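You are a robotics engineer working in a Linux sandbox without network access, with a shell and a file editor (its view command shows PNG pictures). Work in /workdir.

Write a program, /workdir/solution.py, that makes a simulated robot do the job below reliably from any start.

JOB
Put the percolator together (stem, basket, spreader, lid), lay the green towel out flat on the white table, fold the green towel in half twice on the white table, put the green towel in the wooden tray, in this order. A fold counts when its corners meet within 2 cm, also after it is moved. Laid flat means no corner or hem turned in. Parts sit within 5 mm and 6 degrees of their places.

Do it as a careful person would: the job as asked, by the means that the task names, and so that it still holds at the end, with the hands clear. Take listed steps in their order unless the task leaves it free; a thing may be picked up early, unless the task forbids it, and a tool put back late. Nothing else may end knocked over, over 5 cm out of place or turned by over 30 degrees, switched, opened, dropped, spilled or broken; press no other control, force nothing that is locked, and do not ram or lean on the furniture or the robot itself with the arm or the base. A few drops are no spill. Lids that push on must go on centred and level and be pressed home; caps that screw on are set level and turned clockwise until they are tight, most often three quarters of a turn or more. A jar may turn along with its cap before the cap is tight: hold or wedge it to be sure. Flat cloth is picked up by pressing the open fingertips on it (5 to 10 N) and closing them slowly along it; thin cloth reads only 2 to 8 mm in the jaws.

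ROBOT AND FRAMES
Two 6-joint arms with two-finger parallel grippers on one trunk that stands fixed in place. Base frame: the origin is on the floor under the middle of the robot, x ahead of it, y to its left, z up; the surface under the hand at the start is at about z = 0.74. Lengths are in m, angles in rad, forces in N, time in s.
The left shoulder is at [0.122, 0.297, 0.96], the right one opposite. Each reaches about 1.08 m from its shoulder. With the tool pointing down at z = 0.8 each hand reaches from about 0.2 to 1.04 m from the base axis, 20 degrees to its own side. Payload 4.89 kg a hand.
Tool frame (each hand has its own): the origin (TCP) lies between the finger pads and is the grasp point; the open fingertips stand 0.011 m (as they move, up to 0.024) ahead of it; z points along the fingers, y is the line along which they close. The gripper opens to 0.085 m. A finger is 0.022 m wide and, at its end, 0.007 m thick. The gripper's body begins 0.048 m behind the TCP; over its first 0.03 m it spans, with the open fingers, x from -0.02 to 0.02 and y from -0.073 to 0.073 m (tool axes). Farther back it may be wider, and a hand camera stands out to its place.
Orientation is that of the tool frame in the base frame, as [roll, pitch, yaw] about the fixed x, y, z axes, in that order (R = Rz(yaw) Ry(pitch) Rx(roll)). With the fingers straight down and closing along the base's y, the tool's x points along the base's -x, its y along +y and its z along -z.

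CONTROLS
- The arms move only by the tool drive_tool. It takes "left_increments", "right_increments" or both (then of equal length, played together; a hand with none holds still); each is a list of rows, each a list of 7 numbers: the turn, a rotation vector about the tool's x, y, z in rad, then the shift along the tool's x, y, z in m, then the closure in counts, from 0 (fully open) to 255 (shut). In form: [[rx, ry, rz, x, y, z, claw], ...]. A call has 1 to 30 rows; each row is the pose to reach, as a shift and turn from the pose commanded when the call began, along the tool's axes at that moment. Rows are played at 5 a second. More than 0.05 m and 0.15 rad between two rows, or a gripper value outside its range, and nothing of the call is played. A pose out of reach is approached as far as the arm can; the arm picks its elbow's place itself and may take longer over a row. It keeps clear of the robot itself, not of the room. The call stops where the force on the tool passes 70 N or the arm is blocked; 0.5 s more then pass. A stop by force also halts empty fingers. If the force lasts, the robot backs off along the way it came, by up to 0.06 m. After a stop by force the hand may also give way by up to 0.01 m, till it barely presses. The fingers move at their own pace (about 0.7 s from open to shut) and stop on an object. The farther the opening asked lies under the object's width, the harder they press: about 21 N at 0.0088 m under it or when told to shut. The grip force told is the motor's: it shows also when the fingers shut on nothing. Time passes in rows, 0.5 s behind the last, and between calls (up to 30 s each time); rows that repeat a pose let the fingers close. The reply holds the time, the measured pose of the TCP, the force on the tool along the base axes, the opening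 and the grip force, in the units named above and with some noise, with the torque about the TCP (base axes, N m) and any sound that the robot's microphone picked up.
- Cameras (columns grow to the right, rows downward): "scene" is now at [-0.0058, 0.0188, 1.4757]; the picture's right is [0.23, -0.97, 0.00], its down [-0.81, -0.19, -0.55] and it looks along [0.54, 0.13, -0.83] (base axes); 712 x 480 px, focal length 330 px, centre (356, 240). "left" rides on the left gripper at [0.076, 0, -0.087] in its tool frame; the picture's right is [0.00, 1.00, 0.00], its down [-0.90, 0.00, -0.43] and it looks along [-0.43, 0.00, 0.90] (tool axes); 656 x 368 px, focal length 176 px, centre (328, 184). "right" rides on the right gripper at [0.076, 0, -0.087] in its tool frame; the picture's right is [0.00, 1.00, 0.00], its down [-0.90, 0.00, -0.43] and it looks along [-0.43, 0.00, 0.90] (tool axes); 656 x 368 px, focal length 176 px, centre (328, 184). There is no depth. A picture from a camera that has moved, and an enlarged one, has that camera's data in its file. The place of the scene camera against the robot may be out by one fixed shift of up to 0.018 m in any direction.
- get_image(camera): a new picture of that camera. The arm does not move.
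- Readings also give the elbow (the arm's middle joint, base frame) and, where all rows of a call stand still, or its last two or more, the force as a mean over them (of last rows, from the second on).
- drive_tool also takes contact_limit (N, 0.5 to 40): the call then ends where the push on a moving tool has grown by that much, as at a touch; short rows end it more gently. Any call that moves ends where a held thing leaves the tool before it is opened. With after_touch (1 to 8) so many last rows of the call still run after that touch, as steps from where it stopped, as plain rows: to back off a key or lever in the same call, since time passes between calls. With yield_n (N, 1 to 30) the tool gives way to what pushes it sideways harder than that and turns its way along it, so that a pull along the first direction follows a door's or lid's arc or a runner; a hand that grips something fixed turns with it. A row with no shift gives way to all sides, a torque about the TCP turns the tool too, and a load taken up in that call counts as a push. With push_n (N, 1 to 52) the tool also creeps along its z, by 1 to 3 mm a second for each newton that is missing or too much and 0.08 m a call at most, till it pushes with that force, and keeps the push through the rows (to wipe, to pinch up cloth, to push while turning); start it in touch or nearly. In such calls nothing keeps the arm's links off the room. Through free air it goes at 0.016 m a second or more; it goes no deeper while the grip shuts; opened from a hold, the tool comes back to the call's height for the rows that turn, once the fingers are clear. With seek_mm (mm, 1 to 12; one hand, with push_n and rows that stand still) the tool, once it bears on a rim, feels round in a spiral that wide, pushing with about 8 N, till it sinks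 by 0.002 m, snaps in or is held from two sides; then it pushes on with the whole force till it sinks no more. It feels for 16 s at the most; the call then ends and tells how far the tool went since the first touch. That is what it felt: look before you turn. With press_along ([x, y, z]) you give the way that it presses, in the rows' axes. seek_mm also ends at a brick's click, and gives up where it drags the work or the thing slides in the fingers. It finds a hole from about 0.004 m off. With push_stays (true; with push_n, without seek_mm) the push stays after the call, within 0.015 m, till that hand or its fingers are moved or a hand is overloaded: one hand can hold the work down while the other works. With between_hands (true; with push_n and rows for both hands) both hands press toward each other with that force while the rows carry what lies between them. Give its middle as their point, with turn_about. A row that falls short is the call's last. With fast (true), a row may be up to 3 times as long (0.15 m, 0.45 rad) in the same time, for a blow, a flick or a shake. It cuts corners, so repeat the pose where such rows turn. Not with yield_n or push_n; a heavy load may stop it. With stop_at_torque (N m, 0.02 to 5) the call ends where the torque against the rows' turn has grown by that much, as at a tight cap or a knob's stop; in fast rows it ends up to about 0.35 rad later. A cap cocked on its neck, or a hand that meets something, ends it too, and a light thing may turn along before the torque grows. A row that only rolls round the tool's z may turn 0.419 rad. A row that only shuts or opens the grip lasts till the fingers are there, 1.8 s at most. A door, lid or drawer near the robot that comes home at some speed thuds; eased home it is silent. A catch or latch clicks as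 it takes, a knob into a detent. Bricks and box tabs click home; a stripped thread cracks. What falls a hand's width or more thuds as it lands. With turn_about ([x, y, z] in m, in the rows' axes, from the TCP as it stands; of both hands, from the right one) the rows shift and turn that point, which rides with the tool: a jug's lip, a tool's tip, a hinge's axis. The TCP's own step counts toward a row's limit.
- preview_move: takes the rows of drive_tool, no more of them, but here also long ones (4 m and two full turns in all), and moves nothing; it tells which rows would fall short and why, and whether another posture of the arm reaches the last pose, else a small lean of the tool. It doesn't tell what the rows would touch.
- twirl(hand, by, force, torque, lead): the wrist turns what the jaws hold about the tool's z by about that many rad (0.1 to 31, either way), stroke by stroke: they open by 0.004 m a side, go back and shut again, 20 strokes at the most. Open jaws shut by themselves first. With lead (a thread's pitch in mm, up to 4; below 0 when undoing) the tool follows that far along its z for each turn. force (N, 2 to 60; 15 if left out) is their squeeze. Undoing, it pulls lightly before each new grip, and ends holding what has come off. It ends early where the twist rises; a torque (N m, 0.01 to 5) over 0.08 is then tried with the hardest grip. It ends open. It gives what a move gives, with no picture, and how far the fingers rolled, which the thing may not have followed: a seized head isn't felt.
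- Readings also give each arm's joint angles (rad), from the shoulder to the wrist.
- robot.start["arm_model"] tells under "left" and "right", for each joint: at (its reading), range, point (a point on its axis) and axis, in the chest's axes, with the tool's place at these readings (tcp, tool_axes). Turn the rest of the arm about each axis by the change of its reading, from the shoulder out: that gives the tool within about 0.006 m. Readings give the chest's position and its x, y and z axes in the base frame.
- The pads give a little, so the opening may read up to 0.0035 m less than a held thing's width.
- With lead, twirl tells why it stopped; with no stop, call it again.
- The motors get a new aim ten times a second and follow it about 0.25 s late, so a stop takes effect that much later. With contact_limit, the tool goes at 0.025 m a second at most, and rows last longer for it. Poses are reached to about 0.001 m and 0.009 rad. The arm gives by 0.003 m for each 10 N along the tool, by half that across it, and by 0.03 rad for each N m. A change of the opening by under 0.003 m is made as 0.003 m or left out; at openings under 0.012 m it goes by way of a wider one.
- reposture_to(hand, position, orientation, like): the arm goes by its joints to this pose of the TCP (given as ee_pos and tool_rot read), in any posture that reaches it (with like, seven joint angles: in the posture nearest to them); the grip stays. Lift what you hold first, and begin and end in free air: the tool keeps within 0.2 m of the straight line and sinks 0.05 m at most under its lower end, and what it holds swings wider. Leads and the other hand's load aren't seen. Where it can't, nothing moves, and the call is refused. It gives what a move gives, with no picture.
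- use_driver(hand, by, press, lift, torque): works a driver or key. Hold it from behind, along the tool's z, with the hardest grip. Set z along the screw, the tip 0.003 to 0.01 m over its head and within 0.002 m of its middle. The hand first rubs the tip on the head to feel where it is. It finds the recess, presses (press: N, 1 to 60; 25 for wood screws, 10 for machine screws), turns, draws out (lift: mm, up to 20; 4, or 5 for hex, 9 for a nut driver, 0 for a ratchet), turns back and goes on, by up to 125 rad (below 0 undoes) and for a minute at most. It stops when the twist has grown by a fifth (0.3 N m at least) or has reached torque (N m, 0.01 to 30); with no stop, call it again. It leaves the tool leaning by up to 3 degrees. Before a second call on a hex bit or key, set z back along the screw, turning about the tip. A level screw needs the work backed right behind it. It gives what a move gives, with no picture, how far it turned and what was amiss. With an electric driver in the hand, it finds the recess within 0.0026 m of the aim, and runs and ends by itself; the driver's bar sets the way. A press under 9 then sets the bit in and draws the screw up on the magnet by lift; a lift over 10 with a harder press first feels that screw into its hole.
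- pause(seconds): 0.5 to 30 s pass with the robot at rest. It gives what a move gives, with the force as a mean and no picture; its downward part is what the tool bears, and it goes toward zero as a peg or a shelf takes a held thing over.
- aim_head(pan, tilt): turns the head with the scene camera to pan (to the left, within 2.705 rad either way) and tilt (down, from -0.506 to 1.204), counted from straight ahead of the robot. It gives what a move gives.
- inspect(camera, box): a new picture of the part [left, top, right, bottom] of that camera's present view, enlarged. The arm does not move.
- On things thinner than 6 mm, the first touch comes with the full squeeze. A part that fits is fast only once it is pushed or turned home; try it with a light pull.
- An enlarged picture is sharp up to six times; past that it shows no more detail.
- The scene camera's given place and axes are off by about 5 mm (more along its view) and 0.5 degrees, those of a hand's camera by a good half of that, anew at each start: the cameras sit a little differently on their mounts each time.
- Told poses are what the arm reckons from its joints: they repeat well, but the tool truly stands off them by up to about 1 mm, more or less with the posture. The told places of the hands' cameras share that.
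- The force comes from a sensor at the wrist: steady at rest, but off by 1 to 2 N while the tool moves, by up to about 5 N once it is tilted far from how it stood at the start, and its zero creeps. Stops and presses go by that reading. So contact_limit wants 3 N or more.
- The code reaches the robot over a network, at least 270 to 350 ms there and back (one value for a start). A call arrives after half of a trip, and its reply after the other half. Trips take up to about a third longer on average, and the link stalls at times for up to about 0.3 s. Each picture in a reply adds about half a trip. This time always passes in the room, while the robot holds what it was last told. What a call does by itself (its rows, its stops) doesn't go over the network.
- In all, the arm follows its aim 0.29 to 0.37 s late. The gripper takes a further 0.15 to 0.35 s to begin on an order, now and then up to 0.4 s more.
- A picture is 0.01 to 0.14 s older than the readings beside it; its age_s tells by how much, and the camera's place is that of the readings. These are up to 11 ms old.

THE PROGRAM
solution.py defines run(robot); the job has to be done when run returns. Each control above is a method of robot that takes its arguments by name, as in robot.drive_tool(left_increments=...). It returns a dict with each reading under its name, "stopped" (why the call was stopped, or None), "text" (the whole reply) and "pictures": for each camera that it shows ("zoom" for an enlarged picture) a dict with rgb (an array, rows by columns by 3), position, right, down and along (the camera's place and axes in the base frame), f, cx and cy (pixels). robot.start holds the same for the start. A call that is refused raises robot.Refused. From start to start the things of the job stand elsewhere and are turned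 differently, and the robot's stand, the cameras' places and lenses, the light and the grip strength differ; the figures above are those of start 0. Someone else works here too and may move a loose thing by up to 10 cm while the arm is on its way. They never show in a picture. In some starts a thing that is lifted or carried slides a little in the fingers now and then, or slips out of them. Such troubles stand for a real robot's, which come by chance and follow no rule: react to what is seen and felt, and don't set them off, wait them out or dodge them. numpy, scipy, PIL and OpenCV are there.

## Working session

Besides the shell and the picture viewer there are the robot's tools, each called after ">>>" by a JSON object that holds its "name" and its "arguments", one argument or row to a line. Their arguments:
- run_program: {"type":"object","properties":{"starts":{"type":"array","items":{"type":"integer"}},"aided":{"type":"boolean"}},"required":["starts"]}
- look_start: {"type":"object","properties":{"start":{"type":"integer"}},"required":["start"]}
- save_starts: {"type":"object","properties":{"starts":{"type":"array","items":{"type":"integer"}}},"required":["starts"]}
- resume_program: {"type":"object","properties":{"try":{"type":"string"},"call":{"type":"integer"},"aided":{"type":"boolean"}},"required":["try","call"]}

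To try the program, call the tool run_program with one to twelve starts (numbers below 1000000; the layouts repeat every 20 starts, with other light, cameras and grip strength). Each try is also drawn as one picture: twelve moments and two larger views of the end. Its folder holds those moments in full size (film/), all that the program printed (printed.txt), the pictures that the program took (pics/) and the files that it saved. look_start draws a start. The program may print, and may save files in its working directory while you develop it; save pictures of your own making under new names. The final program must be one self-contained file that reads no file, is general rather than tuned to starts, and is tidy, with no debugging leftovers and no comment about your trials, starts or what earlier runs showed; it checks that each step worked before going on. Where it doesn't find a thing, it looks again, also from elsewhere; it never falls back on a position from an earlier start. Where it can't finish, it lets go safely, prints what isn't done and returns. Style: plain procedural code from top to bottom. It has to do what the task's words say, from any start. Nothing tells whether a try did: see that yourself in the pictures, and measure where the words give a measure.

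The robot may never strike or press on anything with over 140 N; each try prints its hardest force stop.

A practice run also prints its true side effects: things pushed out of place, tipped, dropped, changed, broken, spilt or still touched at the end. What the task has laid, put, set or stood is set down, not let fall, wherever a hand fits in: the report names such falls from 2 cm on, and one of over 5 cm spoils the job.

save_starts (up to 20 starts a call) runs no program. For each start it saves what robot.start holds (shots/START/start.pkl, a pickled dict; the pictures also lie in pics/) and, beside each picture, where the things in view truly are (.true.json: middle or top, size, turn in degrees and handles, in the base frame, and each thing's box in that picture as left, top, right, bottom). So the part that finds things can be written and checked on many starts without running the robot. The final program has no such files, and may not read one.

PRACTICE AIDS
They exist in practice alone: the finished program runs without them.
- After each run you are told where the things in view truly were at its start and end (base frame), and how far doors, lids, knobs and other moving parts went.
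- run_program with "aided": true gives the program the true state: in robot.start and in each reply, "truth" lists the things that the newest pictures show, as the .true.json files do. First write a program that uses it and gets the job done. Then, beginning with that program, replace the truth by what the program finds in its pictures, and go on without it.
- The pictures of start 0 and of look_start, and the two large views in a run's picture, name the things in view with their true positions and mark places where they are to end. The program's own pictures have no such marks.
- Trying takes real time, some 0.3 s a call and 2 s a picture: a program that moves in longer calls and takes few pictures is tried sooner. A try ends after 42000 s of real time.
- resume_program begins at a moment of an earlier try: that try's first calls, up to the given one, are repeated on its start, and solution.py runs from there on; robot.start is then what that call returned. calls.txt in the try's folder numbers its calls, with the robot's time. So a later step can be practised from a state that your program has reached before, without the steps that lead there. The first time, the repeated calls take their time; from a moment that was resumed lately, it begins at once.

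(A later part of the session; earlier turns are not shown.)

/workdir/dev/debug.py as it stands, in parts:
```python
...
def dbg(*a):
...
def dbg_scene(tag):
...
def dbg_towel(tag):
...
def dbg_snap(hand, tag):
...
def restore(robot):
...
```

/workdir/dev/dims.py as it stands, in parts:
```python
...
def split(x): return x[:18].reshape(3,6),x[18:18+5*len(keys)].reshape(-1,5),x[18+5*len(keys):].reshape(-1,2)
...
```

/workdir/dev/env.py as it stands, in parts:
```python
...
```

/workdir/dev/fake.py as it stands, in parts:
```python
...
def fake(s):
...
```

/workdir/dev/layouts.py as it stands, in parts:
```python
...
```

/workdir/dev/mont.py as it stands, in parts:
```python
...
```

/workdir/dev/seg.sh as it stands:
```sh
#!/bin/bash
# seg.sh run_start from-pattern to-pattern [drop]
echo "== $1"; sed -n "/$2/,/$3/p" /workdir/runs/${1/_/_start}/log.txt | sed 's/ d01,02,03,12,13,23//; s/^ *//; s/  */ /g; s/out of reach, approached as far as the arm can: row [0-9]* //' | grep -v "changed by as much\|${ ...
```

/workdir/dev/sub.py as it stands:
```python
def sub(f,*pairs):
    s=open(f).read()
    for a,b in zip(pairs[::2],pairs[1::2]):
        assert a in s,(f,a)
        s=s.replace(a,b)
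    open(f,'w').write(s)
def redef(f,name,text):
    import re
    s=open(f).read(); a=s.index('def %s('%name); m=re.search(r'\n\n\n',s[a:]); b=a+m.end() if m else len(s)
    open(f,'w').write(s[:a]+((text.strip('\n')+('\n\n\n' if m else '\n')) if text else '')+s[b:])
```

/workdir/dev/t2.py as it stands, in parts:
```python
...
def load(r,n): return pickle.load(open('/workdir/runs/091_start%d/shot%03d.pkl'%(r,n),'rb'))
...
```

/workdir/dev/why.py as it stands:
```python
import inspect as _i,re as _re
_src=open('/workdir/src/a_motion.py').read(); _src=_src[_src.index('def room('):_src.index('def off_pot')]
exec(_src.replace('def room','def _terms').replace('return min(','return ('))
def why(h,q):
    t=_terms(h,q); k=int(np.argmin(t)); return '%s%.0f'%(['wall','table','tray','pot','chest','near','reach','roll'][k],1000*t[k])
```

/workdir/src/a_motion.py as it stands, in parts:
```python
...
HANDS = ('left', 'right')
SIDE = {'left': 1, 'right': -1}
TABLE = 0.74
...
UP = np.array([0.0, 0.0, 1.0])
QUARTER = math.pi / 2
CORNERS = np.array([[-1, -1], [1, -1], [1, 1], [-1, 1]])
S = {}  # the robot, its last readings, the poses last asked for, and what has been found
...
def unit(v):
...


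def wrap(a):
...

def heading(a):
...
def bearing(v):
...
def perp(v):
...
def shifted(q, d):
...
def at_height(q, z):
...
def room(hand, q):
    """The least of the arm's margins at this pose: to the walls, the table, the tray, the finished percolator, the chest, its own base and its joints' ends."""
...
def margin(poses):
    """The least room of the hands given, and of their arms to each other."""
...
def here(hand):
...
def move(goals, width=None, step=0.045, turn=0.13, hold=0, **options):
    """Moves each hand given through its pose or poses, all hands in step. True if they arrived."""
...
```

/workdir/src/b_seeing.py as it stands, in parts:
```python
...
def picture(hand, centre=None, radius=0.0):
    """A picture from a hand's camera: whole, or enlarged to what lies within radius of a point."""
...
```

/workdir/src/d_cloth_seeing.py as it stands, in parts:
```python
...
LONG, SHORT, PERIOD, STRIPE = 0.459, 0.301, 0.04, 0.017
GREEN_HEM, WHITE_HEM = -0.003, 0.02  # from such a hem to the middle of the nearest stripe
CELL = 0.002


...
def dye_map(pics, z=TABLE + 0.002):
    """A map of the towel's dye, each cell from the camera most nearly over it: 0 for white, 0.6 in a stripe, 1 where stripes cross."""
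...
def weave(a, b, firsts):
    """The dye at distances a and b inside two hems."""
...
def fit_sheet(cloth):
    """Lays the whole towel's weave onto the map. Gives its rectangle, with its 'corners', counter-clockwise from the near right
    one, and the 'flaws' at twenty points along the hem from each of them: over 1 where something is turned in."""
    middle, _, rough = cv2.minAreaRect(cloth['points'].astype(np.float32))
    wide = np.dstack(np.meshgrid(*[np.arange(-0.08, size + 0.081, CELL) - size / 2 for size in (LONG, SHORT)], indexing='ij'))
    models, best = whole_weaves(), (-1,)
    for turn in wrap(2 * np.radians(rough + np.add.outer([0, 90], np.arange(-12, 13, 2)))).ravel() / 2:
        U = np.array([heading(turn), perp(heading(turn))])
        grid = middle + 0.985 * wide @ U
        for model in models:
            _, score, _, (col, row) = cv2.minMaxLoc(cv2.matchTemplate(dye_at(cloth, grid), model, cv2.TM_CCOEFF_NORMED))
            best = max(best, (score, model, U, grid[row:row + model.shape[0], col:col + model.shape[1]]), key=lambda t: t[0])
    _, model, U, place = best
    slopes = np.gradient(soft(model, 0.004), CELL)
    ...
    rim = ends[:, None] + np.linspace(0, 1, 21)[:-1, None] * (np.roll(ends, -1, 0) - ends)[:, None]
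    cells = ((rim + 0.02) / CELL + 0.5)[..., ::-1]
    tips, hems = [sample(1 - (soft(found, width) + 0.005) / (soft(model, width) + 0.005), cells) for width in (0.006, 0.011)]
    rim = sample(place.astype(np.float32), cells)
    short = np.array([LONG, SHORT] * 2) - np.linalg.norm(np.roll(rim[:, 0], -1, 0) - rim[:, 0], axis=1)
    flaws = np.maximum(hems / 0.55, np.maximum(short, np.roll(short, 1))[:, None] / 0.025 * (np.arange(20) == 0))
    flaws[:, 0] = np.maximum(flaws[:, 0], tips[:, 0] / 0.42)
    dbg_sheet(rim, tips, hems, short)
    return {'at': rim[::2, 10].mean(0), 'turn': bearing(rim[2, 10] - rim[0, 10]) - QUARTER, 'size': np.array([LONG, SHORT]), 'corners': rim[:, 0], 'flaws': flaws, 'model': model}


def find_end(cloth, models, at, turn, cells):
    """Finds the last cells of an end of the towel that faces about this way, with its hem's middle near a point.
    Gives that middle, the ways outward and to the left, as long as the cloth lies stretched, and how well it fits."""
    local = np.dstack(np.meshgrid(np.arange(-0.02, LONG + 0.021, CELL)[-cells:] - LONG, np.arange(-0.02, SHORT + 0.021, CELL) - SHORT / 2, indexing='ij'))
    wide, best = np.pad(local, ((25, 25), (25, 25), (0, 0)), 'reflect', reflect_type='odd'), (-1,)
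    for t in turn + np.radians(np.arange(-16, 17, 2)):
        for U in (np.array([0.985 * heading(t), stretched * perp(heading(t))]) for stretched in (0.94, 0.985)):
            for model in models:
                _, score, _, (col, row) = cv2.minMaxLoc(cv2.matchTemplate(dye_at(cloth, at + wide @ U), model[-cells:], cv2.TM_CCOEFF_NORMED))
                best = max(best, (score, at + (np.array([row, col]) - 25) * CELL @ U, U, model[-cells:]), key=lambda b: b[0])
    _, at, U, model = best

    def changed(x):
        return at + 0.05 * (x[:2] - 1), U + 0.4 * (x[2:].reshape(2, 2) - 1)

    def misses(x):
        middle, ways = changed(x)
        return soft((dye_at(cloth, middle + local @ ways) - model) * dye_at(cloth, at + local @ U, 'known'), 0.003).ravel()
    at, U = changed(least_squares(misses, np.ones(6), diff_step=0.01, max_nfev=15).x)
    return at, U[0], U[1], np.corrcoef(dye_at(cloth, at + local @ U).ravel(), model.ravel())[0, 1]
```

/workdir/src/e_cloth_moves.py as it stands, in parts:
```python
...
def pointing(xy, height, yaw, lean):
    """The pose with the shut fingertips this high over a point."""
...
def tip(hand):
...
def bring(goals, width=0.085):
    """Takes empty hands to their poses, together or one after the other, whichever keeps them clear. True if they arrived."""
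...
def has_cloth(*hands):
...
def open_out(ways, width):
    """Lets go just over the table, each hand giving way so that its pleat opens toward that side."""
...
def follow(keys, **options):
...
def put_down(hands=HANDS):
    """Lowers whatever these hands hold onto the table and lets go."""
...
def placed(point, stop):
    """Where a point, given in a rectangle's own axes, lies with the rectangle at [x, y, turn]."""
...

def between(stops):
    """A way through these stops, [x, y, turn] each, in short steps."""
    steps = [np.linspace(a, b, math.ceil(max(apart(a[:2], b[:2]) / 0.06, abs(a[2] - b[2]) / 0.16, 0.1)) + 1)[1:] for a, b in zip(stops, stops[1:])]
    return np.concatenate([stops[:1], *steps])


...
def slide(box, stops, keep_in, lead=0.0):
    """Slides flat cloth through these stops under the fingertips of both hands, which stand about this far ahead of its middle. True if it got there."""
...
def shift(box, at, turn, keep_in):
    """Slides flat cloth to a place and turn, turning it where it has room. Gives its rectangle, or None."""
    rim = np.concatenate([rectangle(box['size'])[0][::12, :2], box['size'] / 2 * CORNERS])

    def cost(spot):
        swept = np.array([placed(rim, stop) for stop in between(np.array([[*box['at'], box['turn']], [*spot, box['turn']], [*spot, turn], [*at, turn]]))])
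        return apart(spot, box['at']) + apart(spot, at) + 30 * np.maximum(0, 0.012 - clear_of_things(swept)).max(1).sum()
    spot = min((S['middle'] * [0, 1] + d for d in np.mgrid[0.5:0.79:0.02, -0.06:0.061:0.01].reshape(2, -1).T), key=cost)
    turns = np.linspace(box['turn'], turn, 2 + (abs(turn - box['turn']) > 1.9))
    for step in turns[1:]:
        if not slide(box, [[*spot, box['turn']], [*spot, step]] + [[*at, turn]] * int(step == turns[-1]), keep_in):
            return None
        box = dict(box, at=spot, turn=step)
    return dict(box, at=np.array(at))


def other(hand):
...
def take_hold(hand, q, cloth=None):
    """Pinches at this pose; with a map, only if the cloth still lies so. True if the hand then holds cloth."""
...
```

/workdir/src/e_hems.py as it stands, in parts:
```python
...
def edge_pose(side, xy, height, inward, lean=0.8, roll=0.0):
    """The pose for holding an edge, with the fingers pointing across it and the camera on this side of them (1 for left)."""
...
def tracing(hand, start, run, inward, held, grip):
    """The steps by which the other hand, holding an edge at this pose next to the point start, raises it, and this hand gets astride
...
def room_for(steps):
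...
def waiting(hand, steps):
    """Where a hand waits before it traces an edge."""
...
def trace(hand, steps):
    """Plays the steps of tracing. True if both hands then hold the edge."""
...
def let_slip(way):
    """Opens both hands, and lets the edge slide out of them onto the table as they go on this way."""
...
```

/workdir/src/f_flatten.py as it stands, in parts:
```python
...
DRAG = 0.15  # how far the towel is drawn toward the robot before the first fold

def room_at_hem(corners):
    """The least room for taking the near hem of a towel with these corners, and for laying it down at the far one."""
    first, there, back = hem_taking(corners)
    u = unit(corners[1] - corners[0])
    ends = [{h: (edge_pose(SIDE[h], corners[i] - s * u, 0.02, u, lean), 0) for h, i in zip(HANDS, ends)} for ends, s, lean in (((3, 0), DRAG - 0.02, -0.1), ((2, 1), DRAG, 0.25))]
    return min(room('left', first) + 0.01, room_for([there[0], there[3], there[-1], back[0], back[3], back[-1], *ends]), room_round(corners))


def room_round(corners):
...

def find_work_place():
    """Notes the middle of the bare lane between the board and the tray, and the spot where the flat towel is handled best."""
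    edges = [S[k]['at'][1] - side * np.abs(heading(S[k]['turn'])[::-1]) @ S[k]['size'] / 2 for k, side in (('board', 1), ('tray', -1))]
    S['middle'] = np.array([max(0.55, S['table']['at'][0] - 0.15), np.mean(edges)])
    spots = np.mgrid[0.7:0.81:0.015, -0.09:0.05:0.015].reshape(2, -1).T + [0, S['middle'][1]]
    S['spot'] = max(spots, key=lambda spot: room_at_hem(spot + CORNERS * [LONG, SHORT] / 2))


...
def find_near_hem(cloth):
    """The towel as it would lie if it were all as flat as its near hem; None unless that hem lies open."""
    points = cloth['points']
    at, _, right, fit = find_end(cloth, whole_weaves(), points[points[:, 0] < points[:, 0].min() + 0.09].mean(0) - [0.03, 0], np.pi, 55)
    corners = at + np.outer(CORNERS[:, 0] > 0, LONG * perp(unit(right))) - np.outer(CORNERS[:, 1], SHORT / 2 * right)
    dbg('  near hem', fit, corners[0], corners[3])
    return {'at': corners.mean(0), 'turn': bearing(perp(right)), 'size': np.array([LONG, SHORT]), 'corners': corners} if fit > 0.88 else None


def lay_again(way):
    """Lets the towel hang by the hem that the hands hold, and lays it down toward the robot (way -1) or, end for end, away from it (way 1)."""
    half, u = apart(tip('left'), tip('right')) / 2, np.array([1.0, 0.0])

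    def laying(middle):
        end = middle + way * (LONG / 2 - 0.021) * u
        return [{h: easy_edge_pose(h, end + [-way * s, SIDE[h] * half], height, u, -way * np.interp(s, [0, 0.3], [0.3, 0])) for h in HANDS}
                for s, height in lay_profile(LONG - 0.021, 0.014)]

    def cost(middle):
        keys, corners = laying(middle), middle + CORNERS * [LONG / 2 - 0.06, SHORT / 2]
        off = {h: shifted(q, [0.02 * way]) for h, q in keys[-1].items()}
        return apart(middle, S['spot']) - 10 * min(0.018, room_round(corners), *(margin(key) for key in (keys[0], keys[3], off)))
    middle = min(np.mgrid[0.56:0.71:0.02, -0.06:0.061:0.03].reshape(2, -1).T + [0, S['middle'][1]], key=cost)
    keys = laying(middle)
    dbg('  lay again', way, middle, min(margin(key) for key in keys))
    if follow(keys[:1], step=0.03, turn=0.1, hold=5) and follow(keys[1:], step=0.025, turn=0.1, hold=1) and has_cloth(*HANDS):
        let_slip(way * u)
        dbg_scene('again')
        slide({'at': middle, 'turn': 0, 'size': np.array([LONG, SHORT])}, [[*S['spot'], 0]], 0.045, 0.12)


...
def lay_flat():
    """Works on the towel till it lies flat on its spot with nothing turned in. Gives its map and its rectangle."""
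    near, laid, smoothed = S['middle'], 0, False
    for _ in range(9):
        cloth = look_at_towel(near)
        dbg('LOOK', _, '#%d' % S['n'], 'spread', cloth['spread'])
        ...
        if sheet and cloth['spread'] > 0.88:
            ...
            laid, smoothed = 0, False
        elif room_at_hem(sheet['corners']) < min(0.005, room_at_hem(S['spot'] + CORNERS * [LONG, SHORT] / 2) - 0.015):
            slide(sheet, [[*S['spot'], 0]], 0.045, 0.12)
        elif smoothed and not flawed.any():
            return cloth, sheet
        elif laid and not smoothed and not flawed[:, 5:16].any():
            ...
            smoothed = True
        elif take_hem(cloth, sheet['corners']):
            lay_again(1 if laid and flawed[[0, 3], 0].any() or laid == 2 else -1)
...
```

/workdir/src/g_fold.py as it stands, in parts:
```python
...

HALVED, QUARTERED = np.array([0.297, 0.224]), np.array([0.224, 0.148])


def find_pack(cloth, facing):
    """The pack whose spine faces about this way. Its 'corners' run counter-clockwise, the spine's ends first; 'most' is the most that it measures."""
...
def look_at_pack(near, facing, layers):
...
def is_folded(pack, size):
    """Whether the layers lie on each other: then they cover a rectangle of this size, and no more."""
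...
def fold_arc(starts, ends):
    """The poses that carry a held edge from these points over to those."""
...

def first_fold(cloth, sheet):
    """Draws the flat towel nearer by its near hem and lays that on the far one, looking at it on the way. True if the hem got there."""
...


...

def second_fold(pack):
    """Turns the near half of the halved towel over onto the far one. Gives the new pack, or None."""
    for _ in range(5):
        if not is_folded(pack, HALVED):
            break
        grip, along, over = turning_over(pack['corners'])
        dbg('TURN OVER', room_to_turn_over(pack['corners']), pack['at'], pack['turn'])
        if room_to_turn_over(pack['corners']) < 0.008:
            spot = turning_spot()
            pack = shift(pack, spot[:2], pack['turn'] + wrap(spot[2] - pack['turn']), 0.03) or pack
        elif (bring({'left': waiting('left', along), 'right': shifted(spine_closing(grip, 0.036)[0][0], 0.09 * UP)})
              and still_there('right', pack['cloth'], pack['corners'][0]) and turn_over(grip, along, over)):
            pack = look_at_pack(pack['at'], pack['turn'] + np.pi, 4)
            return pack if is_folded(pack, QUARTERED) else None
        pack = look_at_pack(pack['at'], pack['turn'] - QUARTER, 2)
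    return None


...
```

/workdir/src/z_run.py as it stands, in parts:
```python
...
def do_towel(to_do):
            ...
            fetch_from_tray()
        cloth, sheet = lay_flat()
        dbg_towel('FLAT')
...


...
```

```bash
cd /workdir && for r in 082 087 088 089 090; do echo == $r; head -4 runs/${r}_start31/log.txt | cut -c1-230; wc -l runs/${r}_start31/calls.txt; done; ls -d runs/*_start31; dev/seg.sh 092_117 'TURN OVER' 'xxx'; ls runs/092_start117/peek*
```

```text
== 082
  6  313   sheet c1: 2 z 3 b0.06 h0.05 s 5 | c0: 1 z 3 b0.02 h0.13 s16 | c3: 4 z 1 b0.26 h0.13 s 7 | c2: 3 z 1 b0.01 h0.03 s15 | 0.980 0.750
  6  313   slide -0.160 [0.5285 0.0425 0.0611] (0.740 0.049 0.000) hands [0.6723 0.1127 0.7653 0.0306] [ 0.3847 -0.0276  0.7653  0.0306]
 15  334   sheet c3: 8 z 1 b0.60 h0.27 s 2 | c2: 2 z 1 b0.00 h0.01 s10 | c1: 2 z 3 b0.00 h0.04 s 6 | c0: 2 z 3 b0.03 h0.93 s10 | 1.000 0.749
 15  334 flat [[954,-106,743],[502,-89,743],[510,204,741],[961,187,741]] open 1.000 top 0.749 d01,02,03,12,13,23 (452 541 293 293 535 451)
165 runs/082_start31/calls.txt
== 087
  6  313   sheet c1: 2 z 3 b0.06 h0.05 s 5 | c0: 1 z 3 b0.02 h0.12 s16 | c3: 4 z 1 b0.23 h0.11 s 7 | c2: 3 z 1 b0.01 h0.03 s15 | 0.980 0.750
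  6  313   slide -0.160 [0.5285 0.0425 0.0604] (0.745 0.019 0.000) hands [0.6723 0.1125 0.7653 0.0302] [ 0.3846 -0.0275  0.7653  0.0302]
 15  334   sheet c3: 3 z 1 b0.60 h0.38 s 8 | c2: 3 z 1 b0.00 h0.01 s10 | c1: 2 z 3 b0.00 h0.06 s13 | c0: 2 z 3 b0.05 h0.93 s10 | 1.000 0.749
 15  334 flat [[960,-136,743],[515,-122,743],[515,170,741],[967,157,741]] open 1.000 top 0.749 d01,02,03,12,13,23 (445 540 293 292 531 452)
197 runs/087_start31/calls.txt
== 088
  6  314   sheet c1: 1 z 3 b0.02 h0.04 s 5 | c0: 1 z 3 b0.02 h0.14 s16 | c3: 5 z 1 b0.29 h0.13 s 7 | c2: 3 z 1 b0.00 h0.02 s14 | 0.980 0.750
  6  314   slide -0.160 [0.5287 0.042  0.0604] (0.730 -0.011 0) hands [0.3774 0.0942 0.7653 0.0302] [ 0.6799 -0.0102  0.7653  0.0302]
 15  334   sheet c1: 1 z 3 b0.05 h0.05 s 3 | c0: 1 z 3 b0.04 h0.12 s10 | c3: 5 z 1 b0.30 h0.15 s12 | c2: 3 z 1 b0.00 h0.02 s11 | 0.980 0.749
 15  334 FOLD [ 0.73   -0.0113] 0.048
257 runs/088_start31/calls.txt
== 089
  6  454   pack #2 [305. 298. 226. 223.] fill 0.958
  6  454     truth [[774,168,741],[775,175,742],[488,102,749],[492,94,741]] open 0.510 top 0.757 d01,02,03,12,13,23 (7 293 291 296 294 12)
  6  454 TURN OVER 0.041 [0.6605 0.0279] 0.243
  8  460   still there 0.902 0.907
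248 runs/089_start31/calls.txt
== 090
  6  539   pack #2 [227. 230. 148. 148.] fill 0.958
  6  539     truth [[472,24,741],[467,29,742],[465,29,743],[466,20,753]] open 0.270 top 0.755 d01,02,03,12,13,23 (7 8 13 2 14 13)
  9  549   tray 0.947 [ 0.003 -0.003] 0.000
  9  549 CARRY [ 0.5661 -0.0316] -1.833 -1.833 0.030
270 runs/090_start31/calls.txt
runs/043_start31
runs/047_start31
runs/048_start31
runs/049_start31
runs/050_start31
runs/051_start31
runs/052_start31
runs/053_start31
runs/054_start31
runs/055_start31
runs/056_start31
runs/057_start31
runs/058_start31
runs/059_start31
runs/060_start31
runs/062_start31
runs/063_start31
runs/064_start31
runs/065_start31
runs/066_start31
runs/067_start31
runs/068_start31
runs/069_start31
runs/070_start31
runs/071_start31
runs/072_start31
runs/081_start31
runs/082_start31
runs/083_start31
runs/084_start31
runs/085_start31
runs/086_start31
runs/087_start31
runs/088_start31
runs/089_start31
runs/090_start31
== 092_117
382 869 TURN OVER -0.093 [0.7492 0.0165] -1.604
382 869 slide -0.100 [ 0.7492 0.0165 -1.6037] (0.660 0.152 -1.604) (0.660 0.152 -0.000) (0.660 0.152 -0.000) hands [ 0.8222 0.0849 0.7653 -0.8019] [ 0
392 896 pack #80 [300. 296. 220. 220.] fill 0.984
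392 896 truth [[516,262,742],[512,259,742],[806,269,743],[809,261,742]] open 0.510 top 0.755 (5 290 293 294 297 8)
392 896 TURN OVER 0.037 [0.6605 0.1535] -0.000
397 912 touched -0.002 (0.400 -0.600 0.800)
398 914 pinched (right [0.5237 0.0441 0.7615 3.1416] 0.0020 43)
400 923 pinched (left [ 0.5159 0.2385 0.7659 -1.5799] 0.0024 43) (right [0.5236 0.0381 0.7769 3.1416] 0.0020 43)
401 923 peek39 traced [[521,269,759],[519,268,757],[808,266,743],[811,258,742]] open 0.500 top 0.766 (3 287 290 289 292 8)
403 930 peek40 down [[791,269,767],[785,268,773],[806,266,741],[809,258,741]] open 0.260 top 0.773 (8 30 33 38 41 8)
410 945 pack #85 [227. 227. 146. 145.] fill 0.954
410 945 truth [[805,267,749],[802,269,749],[806,266,742],[809,258,743]] open 0.260 top 0.767 (3 7 11 8 14 8)
410 945 FOLDED [[805,267,749],[802,269,749],[806,266,742],[809,258,743]] open 0.260 top 0.767 (3 7 11 8 14 8)
413 955 tray 0.949 [ 0.003 -0.003] 0.000
413 955 CARRY [ 0.4992 -0.0119] -1.304 -1.204 0.033
423 980 pack #88 [228. 224. 147. 146.] fill 0.951
423 980 truth [[371,32,748],[370,28,749],[372,33,742],[379,38,743]] open 0.260 top 0.766 (4 6 11 8 14 8)
423 980 CARRY [ 0.4992 -0.0119] -1.304 -1.204 0.033
429 1001 pinched (left [ 0.5937 -0.0453 0.7684 -1.3163] 0.0072 6)
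430 1001 peek41 pinched [[388,23,747],[387,20,748],[387,24,741],[395,30,742]] open 0.230 top 0.773 (3 6 11 8 14 10)
432 1008 pinched (left [ 0.583 -0.043 0.7824 -1.3163] 0.0028 42) (right [ 0.5096 -0.0785 0.7659 0.2545] 0.0036 43)
433 1008 peek42 traced [[387,24,748],[387,21,748],[387,25,741],[395,30,743]] open 0.230 top 0.780 (2 7 11 8 13 9)
437 1015 peek43 shut [[388,24,748],[387,21,748],[387,24,741],[395,30,743]] open 0.230 top 0.778 (3 7 10 7 13 10)
438 1021 DBG FAILED ^^^^^
File "solution.py", line 1975, in g
if time.time() - _T0 > LIMIT: raise TimeoutError('real time')
^^^^^^^^^^^^^^^^^^^^^^^^^^^^^^^
TimeoutError: real time

438 1021 File "solution.py", line 1975, in g | if time.time() - _T0 > LIMIT: raise TimeoutError('real time') | ^^^^^^^^^^^^^^^^^^^^^^^^^^^^^^^ | Timeo
438 1021 real time 4536
runs/092_start117/peek01_hanging.png
runs/092_start117/peek02_laid.png
runs/092_start117/peek03_slack.png
runs/092_start117/peek04_taut.png
runs/092_start117/peek05_hanging.png
runs/092_start117/peek06_laid.png
runs/092_start117/peek07_slack.png
runs/092_start117/peek08_taut.png
runs/092_start117/peek09_hanging.png
runs/092_start117/peek10_laid.png
runs/092_start117/peek11_slack.png
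runs/092_start117/peek12_taut.png
runs/092_start117/peek13_hanging.png
runs/092_start117/peek14_laid.png
runs/092_start117/peek15_slack.png
runs/092_start117/peek16_taut.png
runs/092_start117/peek17_hanging.png
runs/092_start117/peek18_laid.png
runs/092_start117/peek19_hanging.png
runs/092_start117/peek20_laid.png
runs/092_start117/peek21_slack.png
runs/092_start117/peek22_taut.png
runs/092_start117/peek23_hanging.png
runs/092_start117/peek24_laid.png
runs/092_start117/peek25_slack.png
runs/092_start117/peek26_taut.png
runs/092_start117/peek27_hanging.png
runs/092_start117/peek28_laid.png
runs/092_start117/peek29_traced.png
runs/092_start117/peek30_traced.png
runs/092_start117/peek31_again.png
runs/092_start117/peek32_smoothed.png
runs/092_start117/peek33_smoothed.png
runs/092_start117/peek34_smoothed.png
runs/092_start117/peek35_smoothed.png
runs/092_start117/peek36_traced.png
runs/092_start117/peek37_traced.png
runs/092_start117/peek38_down.png
runs/092_start117/peek39_traced.png
runs/092_start117/peek40_down.png
runs/092_start117/peek41_pinched.png
runs/092_start117/peek42_traced.png
runs/092_start117/peek43_shut.png
```

```bash
cd /workdir && python3 dev/mont.py tmp/a.png 3 0.7 runs/092_start117/peek39* runs/092_start117/peek4*; head -12 runs/089_start31/log.txt | cut -c1-200; tail -3 runs/089_start31/log.txt | cut -c1-100; sed -n 190,198p runs/089_start31/calls.txt
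```

```text
  6  454   pack #2 [305. 298. 226. 223.] fill 0.958
  6  454     truth [[774,168,741],[775,175,742],[488,102,749],[492,94,741]] open 0.510 top 0.757 d01,02,03,12,13,23 (7 293 291 296 294 12)
  6  454 TURN OVER 0.041 [0.6605 0.0279] 0.243
  8  460   still there 0.902 0.907
 10  465   stopped: stopped in row 6 (right hand): the force on the tool changed by as much as was asked; the commanded pose now lies on the row's line, as far along as t 0.003 0.003
 10  465   touched -0.002 (-1.900 1.800 1.500)
 11  468   pinched (right [ 0.5527 -0.1129  0.762   0.2426] 0.0027 26)
 13  476   pinched (left [ 0.4977  0.0765  0.7659 -1.3367] 0.0027 25) (right [ 0.554  -0.1187  0.7769  0.2426] 0.0023 26)
 14  476     peek01 traced [[776,166,741],[777,174,742],[494,108,764],[497,102,759]] open 0.500 top 0.767 d01,02,03,12,13,23 (8 288 286 291 289 8)
 16  483     peek02 down [[776,166,743],[777,173,744],[764,174,766],[758,168,768]] open 0.260 top 0.769 d01,02,03,12,13,23 (7 27 30 25 31 8)
 23  499   pack #7 [227. 231. 147. 147.] fill 0.948
 23  499     truth [[776,166,741],[776,173,742],[776,175,743],[768,169,753]] open 0.270 top 0.755 d01,02,03,12,13,23 (7 9 14 2 14 14)
 53  570 AWAY False
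 54  570     peek07 end [[426,-293,746],[417,-286,746],[413,-285,747],[409,-303,760]] open 0.220 top
 54  570 real time 924
190 434.0 s drive_tool
191 441.1 s drive_tool
192 442.6 s drive_tool
193 444.0 s drive_tool
194 449.0 s drive_tool
195 450.5 s pause
196 450.9 s get_image
197 451.4 s get_image
198 453.8 s drive_tool
```

View /workdir/tmp/a.png

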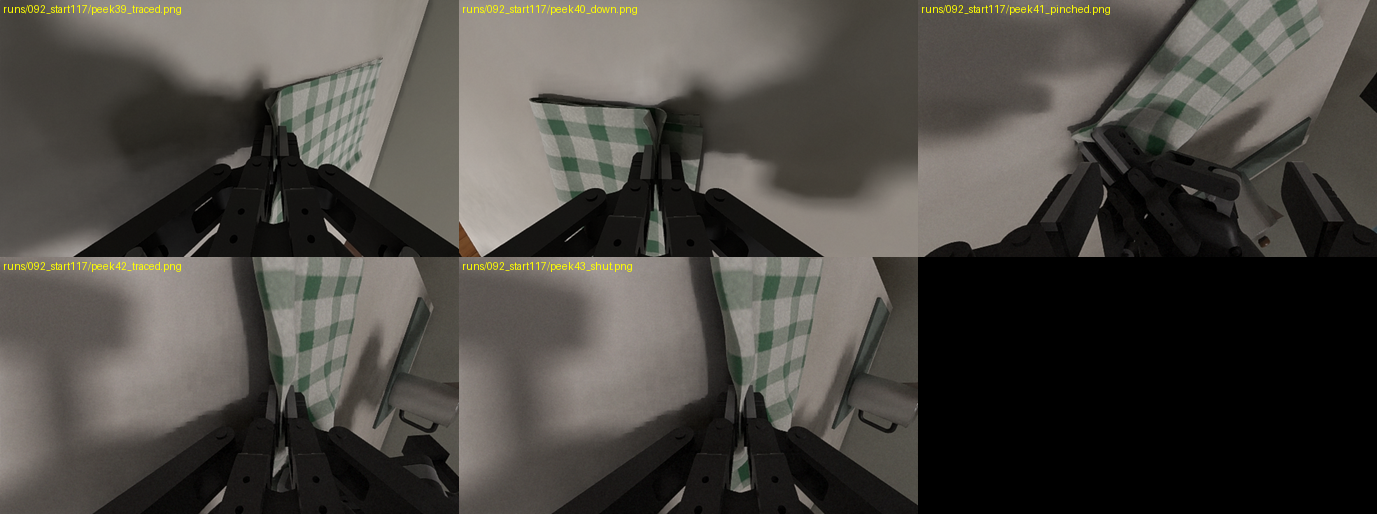

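```bash
cd /workdir && cat dev/test_end.py | head -30; cat dev/test_plan.py | head -30; grep -h -A1 "far end" runs/092_*/log.txt | cut -c1-220
```

```text
exec(open('/workdir/dev/plan.py').read().split("if __name__")[0])
import re,glob
for d in sorted(glob.glob('/workdir/runs/%s_*'%sys.argv[1])):
    for l in open(d+'/log.txt'):
        m=re.search(r'LOOK (\d+) #(\d+) spread ([\d.]+)',l)
        if m and m[1] in sys.argv[2].split(',') and float(m[3])>0.4:
            n=int(m[2]); sh=[pickle.load(open(d+'/shot%03d.pkl'%k,'rb')) for k in (n-1,n)]
            S.update(sh[0]['S']); cloth=dye_map([s['pic'] for s in sh]); P=cloth['points']
            C=np.array(sh[1]['truth']['green towel']['own_corners'])[:,:2]
            out=[]
            for sg in (1,-1):
                x=sg*P[:,0]; at=P[x>x.max()-0.09].mean(0)+[sg*0.03,0]
                at,u,v,fit=find_end(cloth,whole_weaves(),at,0 if sg>0 else np.pi,55)
                e=[np.linalg.norm(C-(at+t*v*SHORT/2),axis=1).min()*1000 for t in (-1,1)]
                out.append('fit %.2f err %3.0f %3.0f st %.2f %.2f turn %5.2f'%(fit,*e,np.linalg.norm(u),np.linalg.norm(v),wrap(2*bearing(u))/2))
            print(d[-2:],n,m[3],' | '.join(out))
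exec(open('/workdir/dev/env.py').read())
from layouts import things
def setup(s):
    T={o['name']:o for o in things(s)} if not isinstance(things(s),dict) else things(s)
    c=np.array(T['white table']['top'][:2]); tr=T['linen tray']
    S.update(table=dict(at=c,turn=0,size=np.array(TABLE_SIZE)), board=dict(at=c+[-0.2,0.4],turn=0,size=np.array(BOARD_SIZE)), tray=dict(at=np.array(tr['top'][:2]),turn=math.radians(tr['yaw']+90),size=np.array(TRAY_SIZE)), pot=np.array([*(c+[-0.14,0.34]),0.749,0,0,0]), assembled=True)
    S['asked']={h:pose((0.35,0.5*SIDE[h]),1.1) for h in HANDS}
    return c
if __name__=='__main__':
  for s in (8,3,11,1,7,6,0,9):
    c=setup(s); out=[]
    mid=np.array([c[0]-0.15,c[1]+0.02])
    for span,length,width in ((SHORT-0.022,LONG-0.032,SHORT),(LONG-0.022,SHORT-0.032,LONG)):
        for way in (0,np.pi):
            sg=1 if way==0 else -1
            hold={'way':way,'middle':mid,'hands':{'left':(sg*span/2,-QUARTER-way),'right':(-sg*span/2,QUARTER-way)}}
            t0=time.time()
            cost,keys,end,w=plan_lay([hold],length,width,lambda m,w:0.5*np.linalg.norm(m-mid,axis=1))
            out.append('c%.2f way%4d end(%.2f %.2f) m%.3f lean%.1f %.0fs'%(cost,math.degrees(w),*end,min(margin(k) for k in keys),max(np.hypot(*q[4:]) for k in keys for q in k.values()),time.time()-t0))
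    print(s,c,' | '.join(out))
312  739   far end #63 [0.7968 0.0181] -0.010 -0.013 0.929 {'left': 0.4289585361641801, 'right': 0.4309685169372921} (0.112 -0.123)
312  739     truth [[797,165,741],[531,161,946],[522,-128,943],[795,-128,743]] open 0.620 top 0.946 d01,02,03,12,13,23 (335 449 293 289 440 338)
--
296  703   far end #64 [0.8136 0.0791] -0.033 -0.032 0.943 {'left': 0.43062270537336655, 'right': 0.4297703525286148} (0.102 -0.133)
296  703     truth [[818,227,741],[544,236,941],[540,-52,953],[807,-66,743]] open 0.610 top 0.953 d01,02,03,12,13,23 (339 447 293 288 446 339)
--
257  576   far end #59 [0.9133 0.0291] -0.026 -0.049 0.950 {'left': 0.4314042863999202, 'right': 0.4282735174240856} (0.106 -0.129)
257  576     truth [[915,177,741],[657,183,944],[639,-106,955],[903,-116,743]] open 0.610 top 0.955 d01,02,03,12,13,23 (328 449 293 289 436 338)
--
261  632   far end #61 [0.8915 0.0557] 0.082 0.070 0.944 {'left': 0.4295382615767061, 'right': 0.4430369521651378} (0.118 -0.117)
261  632     truth [[880,203,742],[617,168,948],[616,-121,938],[900,-88,741]] open 0.620 top 0.948 d01,02,03,12,13,23 (335 461 291 289 434 347)
--
375  851   far end #75 [0.8574 0.0116] -0.059 -0.038 0.954 {'left': 0.43229362735607424, 'right': 0.43147946748188276} (0.111 -0.124)
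375  851     truth [[595,177,943],[861,160,744],[852,-134,743],[584,-112,942]] open 0.620 top 0.945 d01,02,03,12,13,23 (332 450 289 294 435 334)
--
258  576   far end #59 [0.8567 0.04  ] 0.100 0.078 0.922 {'left': 0.4323715192248904, 'right': 0.43170415897353825} (0.116 -0.119)
258  576     truth [[841,186,741],[577,153,947],[597,-138,940],[867,-105,743]] open 0.610 top 0.947 d01,02,03,12,13,23 (336 451 292 291 438 335)
--
328  743   far end #73 [0.8475 0.0951] -0.069 -0.073 0.937 {'left': 0.42831249698995794, 'right': 0.4266450976488327} (0.103 -0.132)
328  743     truth [[854,243,741],[573,256,942],[572,-26,954],[836,-50,747]] open 0.610 top 0.954 d01,02,03,12,13,23 (345 444 293 282 448 336)
--
372  910   far end #69 [0.8381 0.1244] -0.073 -0.102 0.896 {'left': 0.42725242599326096, 'right': 0.4132355916326195} (0.107 -0.128)
372  910     truth [[849,271,741],[572,295,944],[570,10,959],[825,-14,741]] open 0.590 top 0.959 d01,02,03,12,13,23 (344 439 286 285 447 336)
--
317  730   far end #70 [0.8965 0.0435] -0.040 -0.039 0.942 {'left': 0.4323216014841953, 'right': 0.4292557345612481} (0.104 -0.131)
317  730     truth [[617,203,941],[899,191,748],[891,-103,741],[624,-81,952]] open 0.620 top 0.952 d01,02,03,12,13,23 (341 456 284 294 437 341)
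```

```bash
cd /workdir && cat > dev/test_far.py <<'E'
exec(open('/workdir/dev/plan.py').read().split("if __name")[0])
import re,glob
for d in sorted(glob.glob('/workdir/runs/092_*')):
    for l in open(d+'/log.txt'):
        m=re.search(r'far end #(\d+) \[\s*(\S+)\s+(\S+)\s*\] (\S+) (\S+)',l)
        if m:
            n=int(m[1]); sh=[pickle.load(open(d+'/shot%03d.pkl'%k,'rb')) for k in (n-1,n)]
            S.update(sh[0]['S']); cloth=dye_map([s['pic'] for s in sh]); P=cloth['points']
            far=np.array([float(m[2]),float(m[3])]); u=heading(float(m[5]))
            a,b=(P-far)@u,(P-far)@perp(u)
            print(d[-3:],[round(1000*np.percentile(a[(abs(b-y)<0.04)&(abs(a)<0.06)],99),1) for y in (-.11,-.07,0,.07,.11)])
E
python3 dev/test_far.py
```

```text
112 [-0.6, -1.1, -0.2, -0.8, -1.2]
113 [-0.7, -0.4, -0.9, -1.3, 0.6]
115 [-1.0, -0.7, -0.1, -0.2, -0.4]
116 [2.5, -0.4, -0.7, -0.1, 0.2]
117 [-1.9, -1.8, -4.0, -3.7, -3.2]
119 [-0.7, -1.2, 0.6, 0.7, 0.5]
120 [1.9, 1.3, -0.4, 0.2, 0.0]
128 [2.6, 2.5, -2.7, 0.8, -0.9]
130 [-1.1, -1.8, -3.4, -2.9, -0.3]
```

```bash
cd /workdir && cp src/g_fold.py dev/g_fold_092.py && cp src/e_hems.py dev/e_hems_092.py && cp src/f_flatten.py dev/f_flatten_092.py && cat > tmp/e.py <<'E'
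exec(open('/workdir/dev/sub.py').read())
D,M,H,F,G,Z=['/workdir/src/%s.py'%n for n in 'd_cloth_seeing e_cloth_moves e_hems f_flatten g_fold z_run'.split()]
sub(D,"CELL = 0.002\n","FLAT, HALVED, QUARTERED = np.array([[LONG, SHORT], [0.298, 0.225], [0.225, 0.148]])\nCELL = 0.002\n",
"whole_weaves(), (-1,)","whole_weaves(FLAT), (-1,)",
"'size': np.array([LONG, SHORT]), 'corners': rim[:, 0], 'flaws': flaws, 'model': model}","'size': FLAT, 'corners': rim[:, 0], 'flaws': flaws, 'cloth': cloth}",
"def find_end(cloth, models, at, turn, cells):\n    \"\"\"Finds the last cells of an end of the towel that faces about this way, with its hem's middle near a point.",
"def find_end(cloth, size, at, turn, cells):\n    \"\"\"Finds the last cells of an end of the towel, lying in this size, that faces about this way, with its hem's middle near a point.",
"np.arange(-0.02, LONG + 0.021, CELL)[-cells:] - LONG, np.arange(-0.02, SHORT + 0.021, CELL) - SHORT / 2","np.arange(-0.02, size[0] + 0.021, CELL)[-cells:] - size[0], np.arange(-0.02, size[1] + 0.021, CELL) - size[1] / 2",
"reflect_type='odd'), (-1,)","reflect_type='odd'), whole_weaves(size), (-1,)","wide, best = np.pad","wide, models, best = np.pad")
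redef(D,'whole_weaves','''
def whole_weaves(size):
    """The four ways that the towel can look when it lies in this size, with a border of 2 cm."""
    a, b = np.meshgrid(*[np.arange(-0.02, side + 0.021, CELL) for side in size], indexing='ij')
    within = np.clip(np.minimum(size[0] - a, size[1] - b) / 0.004 + 0.5, 0, 1).astype(np.float32)
    return [within * weave(a, b, (i, j)) for i in (GREEN_HEM, size[0] - GREEN_HEM) for j in (GREEN_HEM, size[1] - GREEN_HEM)]
''')
sub(M,'def between(stops):','''def lying(size, stop):
    """A rectangle at [x, y, turn], with its corners counter-clockwise from the near right one."""
    return {'at': stop[:2], 'turn': stop[2], 'size': size, 'corners': placed(CORNERS * size / 2, stop)}


def between(stops):''')
redef(H,'hem_taking','''
def hem_taking(sheet, hand):
    """For the towel's near edge: this hand's pose for pinching its end of it, and the steps for tracing it to the other end and back."""
    corner, width = sheet['corners'][3 * (hand == 'left')], sheet['size'][1]
    inward = perp(unit(sheet['corners'][0] - sheet['corners'][3]))
    along = -SIDE[hand] * perp(inward)
    pinches = [pointing(corner + 0.034 * along + 0.012 * inward, 0.005, bearing(inward) + sign * (np.pi - less), (0, 0)) for less in (0, 0.1, 0.2) for sign in (-1, 1)]
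    first = max(pinches, key=lambda q: min(room(hand, q), 0.03))
    there = tracing(other(hand), corner + 0.046 * along, (width - 0.081) * along, inward, shifted(first, 0.012 * along), (0.004, 0.004, 0.028, 0.08))
    return first, there, tracing(hand, corner + (width - 0.035) * along, (0.066 - width) * along, inward, there[-1][other(hand)][0], (0.042, 0.015, 0.028, 0.055))
''')
redef(H,'take_hem','''
def take_hem(sheet, hand):
    """Gets both ends of the near edge flat between the pads, beginning with this hand. True if they are held."""
    first, there, back = hem_taking(sheet, hand)
    if not (bring({hand: shifted(first, 0.09 * UP), other(hand): waiting(other(hand), there)}) and take_hold(hand, first, sheet['cloth']) and trace(other(hand), there)):
        return False
    move({hand: at_height(here(hand), first[2] + 0.004)})
    open_out({hand: SIDE[hand] * perp(heading(sheet['turn']))}, 0.045)
    return move({hand: waiting(hand, back)}, width=0.085) and trace(hand, back)
''')
redef(F,'room_at_hem','''
def room_at_hem(sheet, hand):
    """The least room for taking the towel's near edge, beginning with this hand, and for laying it down at the far one."""
    first, there, back = hem_taking(sheet, hand)
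    corners, u = sheet['corners'], heading(sheet['turn'])
    ends = [{h: (edge_pose(SIDE[h], corners[i] - s * u, 0.02, u, lean), 0) for h, i in zip(HANDS, ends)} for ends, s, lean in (((3, 0), DRAG - 0.02, -0.1), ((2, 1), DRAG, 0.25))]
    return min(room(hand, first) + 0.01, room_for([there[0], there[3], there[-1], back[0], back[3], back[-1], *ends]), room_round(corners))
''')
sub(F,'''    spots = np.mgrid[0.7:0.81:0.015, -0.09:0.05:0.015].reshape(2, -1).T + [0, S['middle'][1]]
    S['spot'] = max(spots, key=lambda spot: room_at_hem(spot + CORNERS * [LONG, SHORT] / 2))
''','''    S['spot'] = best_place(FLAT, 'left')['at']
''','def find_work_place():','''def best_place(size, hand):
    """How the towel should lie to leave the most room at its near edge."""
    stops = np.mgrid[0.47:0.58:0.015, -0.09:0.05:0.015, 0:1].reshape(3, -1).T + [size[0] / 2, S['middle'][1], 0]
    return max((lying(size, stop) for stop in stops), key=lambda sheet: room_at_hem(sheet, hand))


def find_work_place():''',
"find_end(cloth, whole_weaves(), ","find_end(cloth, FLAT, ",
"'size': np.array([LONG, SHORT]), 'corners': corners}","'size': FLAT, 'corners': corners, 'cloth': cloth}",
"slide({'at': middle, 'turn': 0, 'size': np.array([LONG, SHORT])}","slide({'at': middle, 'turn': 0, 'size': FLAT}",
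"room_at_hem(sheet['corners']) < min(0.005, room_at_hem(S['spot'] + CORNERS * [LONG, SHORT] / 2) - 0.015)","room_at_hem(sheet, 'left') < min(0.005, room_at_hem(lying(FLAT, np.append(S['spot'], 0)), 'left') - 0.015)",
"return cloth, sheet","return sheet","Gives its map and its rectangle","Gives its rectangle","take_hem(cloth, sheet['corners'])","take_hem(sheet, 'left')")
sub(G,"HALVED, QUARTERED = np.array([0.297, 0.224]), np.array([0.224, 0.148])\n\n\n","")
redef(G,'first_fold','''
def fold_over(sheet, hand):
    """Draws the towel nearer by its near edge and lays that on the far one, looking at it on the way. True if the edge got there."""
    length, u = sheet['size'][0], heading(sheet['turn'])
    if not take_hem(sheet, hand):
        return False
    starts, far = {h: tip(h)[:2] - DRAG * u for h in HANDS}, sheet['corners'][1:3].mean(0) - DRAG * u
    if not (follow(fold_arc(starts, {h: xy + (length - 0.069) * u for h, xy in starts.items()})[:3], step=0.02, hold=2) and has_cloth(*HANDS)):
        return False
    cloth = dye_map([picture(h, np.append(far - 0.07 * u + SIDE[h] * 0.09 * perp(u), TABLE), 0.15) for h in HANDS])
    far, u, along, fit = find_end(cloth, sheet['size'], far, sheet['turn'], int(0.415 * length / CELL))
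    u = unit(u)
    to_far = {h: (far - xy) @ perp(along) / (u @ perp(along)) for h, xy in starts.items()}
    dbg('  far end #%d' % S['n'], far, bearing(u), bearing(along) - QUARTER, fit, list(to_far.values()), [(xy - far) @ perp(u) for xy in starts.values()])
    dbg_towel('    truth')
    ends = {h: xy + (2 * to_far[h] - length + 0.001) * u for h, xy in starts.items()}
    if not (fit > 0.6 and follow(fold_arc(starts, ends)[3:], step=0.02, hold=1) and has_cloth(*HANDS)):
        return False
    dbg_snap('right', 'down')
    let_slip(u)
    return True
''')
for n in 'spine_closing take_spine turning_over room_to_turn_over turning_spot turn_over'.split(): redef(G,n,'')
redef(G,'second_fold','''
def second_fold(pack):
    """Turns the halved towel till its spine faces right, and folds it again. Gives the new pack, or None."""
    place = best_place(HALVED, 'right')
    for _ in range(5):
        if not is_folded(pack, HALVED):
            break
        dbg('TURN OVER', room_at_hem(pack, 'right'), pack['at'], pack['turn'])
        if abs(wrap(pack['turn'])) > 0.3 or room_at_hem(pack, 'right') < 0.005:
            pack = shift(pack, place['at'], pack['turn'] - wrap(pack['turn']), 0.03) or pack
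        elif fold_over(dict(pack, size=HALVED), 'right'):
            pack = look_at_pack(pack['at'] - [0.07, 0], np.pi, 4)
            return pack if is_folded(pack, QUARTERED) else None
        put_down()
        pack = look_at_pack(pack['at'], pack['turn'] - QUARTER, 2)
    return None
''')
sub(Z,"cloth, sheet = lay_flat()","sheet = lay_flat()","first_fold(cloth, sheet)","fold_over(sheet, 'left')")
E
python3 tmp/e.py; cat > dev/test_fold.py <<'E'
exec(open('/workdir/dev/fake.py').read()); exec(open('/workdir/dev/why.py').read())
for s in range(20):
    t0=time.time(); fake(s); t1=time.time()
    p=best_place(HALVED,'right')
    r=lambda dx,dy,t: round(1000*room_at_hem(lying(HALVED,np.array([*(p['at']+[dx,dy]),t])),'right'))
    first,there,back=hem_taking(p,'right')
    m=[round(1000*margin({h:q for h,(q,w) in st.items()})) for st in there+back]
    first,there,back=hem_taking(lying(FLAT,np.append(S['spot'],0)),'left')
    m2=[round(1000*margin({h:q for h,(q,w) in st.items()})) for st in there+back]
    print(s,S['table']['at'],(p['at']-[0,S['middle'][1]]).round(3),r(0,0,0),'x',r(-.02,0,0),r(.03,0,0),'y',r(0,-.03,0),r(0,.03,0),'t',r(0,0,-.15),r(0,0,.15),'%.1fs'%(t1-t0),m,min(m2))
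E
python3 dev/test_fold.py; cat > dev/test_far.py <<'E'
exec(open('/workdir/dev/plan.py').read().split("if __name")[0])
import re,glob
for d in sorted(glob.glob('/workdir/runs/092_*')):
    for l in open(d+'/log.txt'):
        m=re.search(r'far end #(\d+) \[\s*(\S+)\s+(\S+)\s*\] (\S+) (\S+)',l)
        if m:
            n=int(m[1]); sh=[pickle.load(open(d+'/shot%03d.pkl'%k,'rb')) for k in (n-1,n)]
            S.update(sh[0]['S']); cloth=dye_map([s['pic'] for s in sh]); P=cloth['points']
            far=np.array([float(m[2]),float(m[3])])
            r=find_end(cloth,FLAT,far+0.01,float(m[4]),95); print(d[-3:],((r[0]-far)*1000).round(1),r[3])
E
python3 dev/test_far.py
```

```text
0 [0.675 0.145] [ 0.664 -0.075] 46 x 39 45 y 24 39 t 43 47 0.8s [43, -5, -2, -7, 16, 36, 37, 31, -8, 10, 33, 57, 57, 53] -8
1 [ 0.675 -0.005] [ 0.664 -0.06 ] 45 x 32 45 y 40 40 t 47 36 0.7s [43, -5, -1, -5, 17, 37, 38, 31, -8, 10, 33, 54, 52, 45] -8
2 [0.675 0.095] [ 0.664 -0.09 ] 49 x 43 48 y 36 48 t 45 42 0.6s [43, -5, -2, -7, 16, 36, 37, 31, -8, 10, 33, 58, 56, 49] -8
3 [0.775 0.195] [ 0.709 -0.09 ] 44 x 36 42 y 18 44 t 43 34 0.6s [43, -5, -2, -7, 16, 36, 37, 31, -8, 10, 33, 54, 54, 53] -8
4 [0.775 0.045] [ 0.664 -0.045] 49 x 43 47 y 48 48 t 45 44 0.6s [43, -5, -2, -7, 16, 36, 37, 31, -8, 10, 33, 58, 56, 49] -8
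5 [0.725 0.095] [ 0.664 -0.09 ] 49 x 42 48 y 35 48 t 45 43 0.6s [43, -5, -2, -7, 16, 36, 37, 31, -8, 10, 33, 57, 56, 49] -8
6 [0.725 0.145] [ 0.709 -0.09 ] 45 x 43 45 y 41 42 t 43 40 0.6s [43, -5, -2, -7, 16, 36, 37, 31, -8, 10, 33, 56, 54, 46] -8
7 [0.675 0.145] [ 0.664 -0.09 ] 47 x 42 47 y 44 46 t 44 36 0.6s [43, -5, -2, -7, 16, 36, 37, 31, -8, 10, 33, 58, 58, 51] -8
8 [0.825 0.195] [ 0.664 -0.075] 44 x 36 44 y 32 43 t 42 48 0.7s [43, -5, -2, -7, 16, 36, 37, 31, -8, 10, 33, 55, 55, 55] -8
9 [0.775 0.045] [ 0.664 -0.015] 49 x 43 44 y 48 46 t 44 45 0.7s [43, -5, -2, -7, 16, 36, 37, 31, -8, 10, 33, 58, 56, 50] -8
10 [0.775 0.095] [ 0.694 -0.075] 47 x 42 45 y 23 46 t 44 32 0.6s [43, -5, -2, -7, 16, 36, 37, 31, -8, 10, 33, 58, 57, 50] -8
11 [0.625 0.045] [ 0.679 -0.045] 49 x 46 44 y 47 40 t 26 43 0.7s [43, -5, -2, -7, 16, 36, 37, 31, -8, 10, 33, 57, 56, 49] -8
12 [0.675 0.045] [ 0.664 -0.075] 48 x 41 47 y 41 39 t 45 36 0.7s [43, -5, -2, -7, 16, 36, 37, 31, -8, 10, 33, 56, 55, 48] -8
13 [0.725 0.145] [ 0.664 -0.09 ] 47 x 42 47 y 40 46 t 44 36 0.8s [43, -5, -2, -7, 16, 36, 37, 31, -8, 10, 33, 58, 58, 51] -8
14 [ 0.725 -0.005] [ 0.679 -0.09 ] 45 x 31 45 y 27 39 t 43 35 0.7s [43, -5, -1, -5, 17, 37, 38, 31, -8, 10, 33, 54, 52, 45] -8
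15 [0.725 0.045] [ 0.649 -0.075] 47 x 28 43 y 29 39 t 38 43 0.7s [43, -5, -2, -7, 16, 36, 37, 31, -8, 10, 33, 58, 56, 49] -8
16 [0.725 0.095] [ 0.664 -0.09 ] 49 x 43 46 y 40 48 t 45 40 0.8s [43, -5, -2, -7, 16, 36, 37, 31, -8, 10, 33, 58, 56, 49] -8
17 [0.725 0.095] [ 0.664 -0.09 ] 49 x 43 48 y 27 48 t 45 44 0.7s [43, -5, -2, -7, 16, 36, 37, 31, -8, 10, 33, 58, 56, 49] -8
18 [ 0.725 -0.005] [ 0.724 -0.09 ] 44 x 30 36 y 15 38 t 30 35 0.7s [43, -5, -1, -5, 17, 37, 38, 31, -8, 10, 33, 54, 52, 45] -8
19 [ 0.725 -0.005] [ 0.724 -0.09 ] 45 x 43 45 y 39 37 t 46 34 0.9s [43, -5, -1, -5, 17, 37, 38, 31, -8, 10, 33, 54, 52, 45] -8
112 [0.  0.1] 0.9288781465482556
113 [-0.  -0.1] 0.9429071195109774
115 [-0. -0.] 0.9498477157063249
116 [-0.   0.1] 0.943983854233797
117 [-0.  0.] 0.9536454331929807
119 [ 0. -0.] 0.9222347086102882
120 [0. 0.] 0.9366413105978866
128 [0.1 0.1] 0.8960964321413744
130 [-0.  0.] 0.9418871794271841
```

```bash
cd /workdir && cat > dev/r7.py <<'E'


def run(robot):
    restore(robot)
    pack = second_fold(look_at_pack(np.array([0.66, 0]), -QUARTER, 2))
    dbg_scene('quartered')
E
python3 dev/build.py dev dev/r7.py runs/089_start31/shot002.pkl
```

```text
1924 lines
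unused: ['begin', 'survey', 'assemble', 'lay_flat', 'put_away', 'fetch_from_tray']
```

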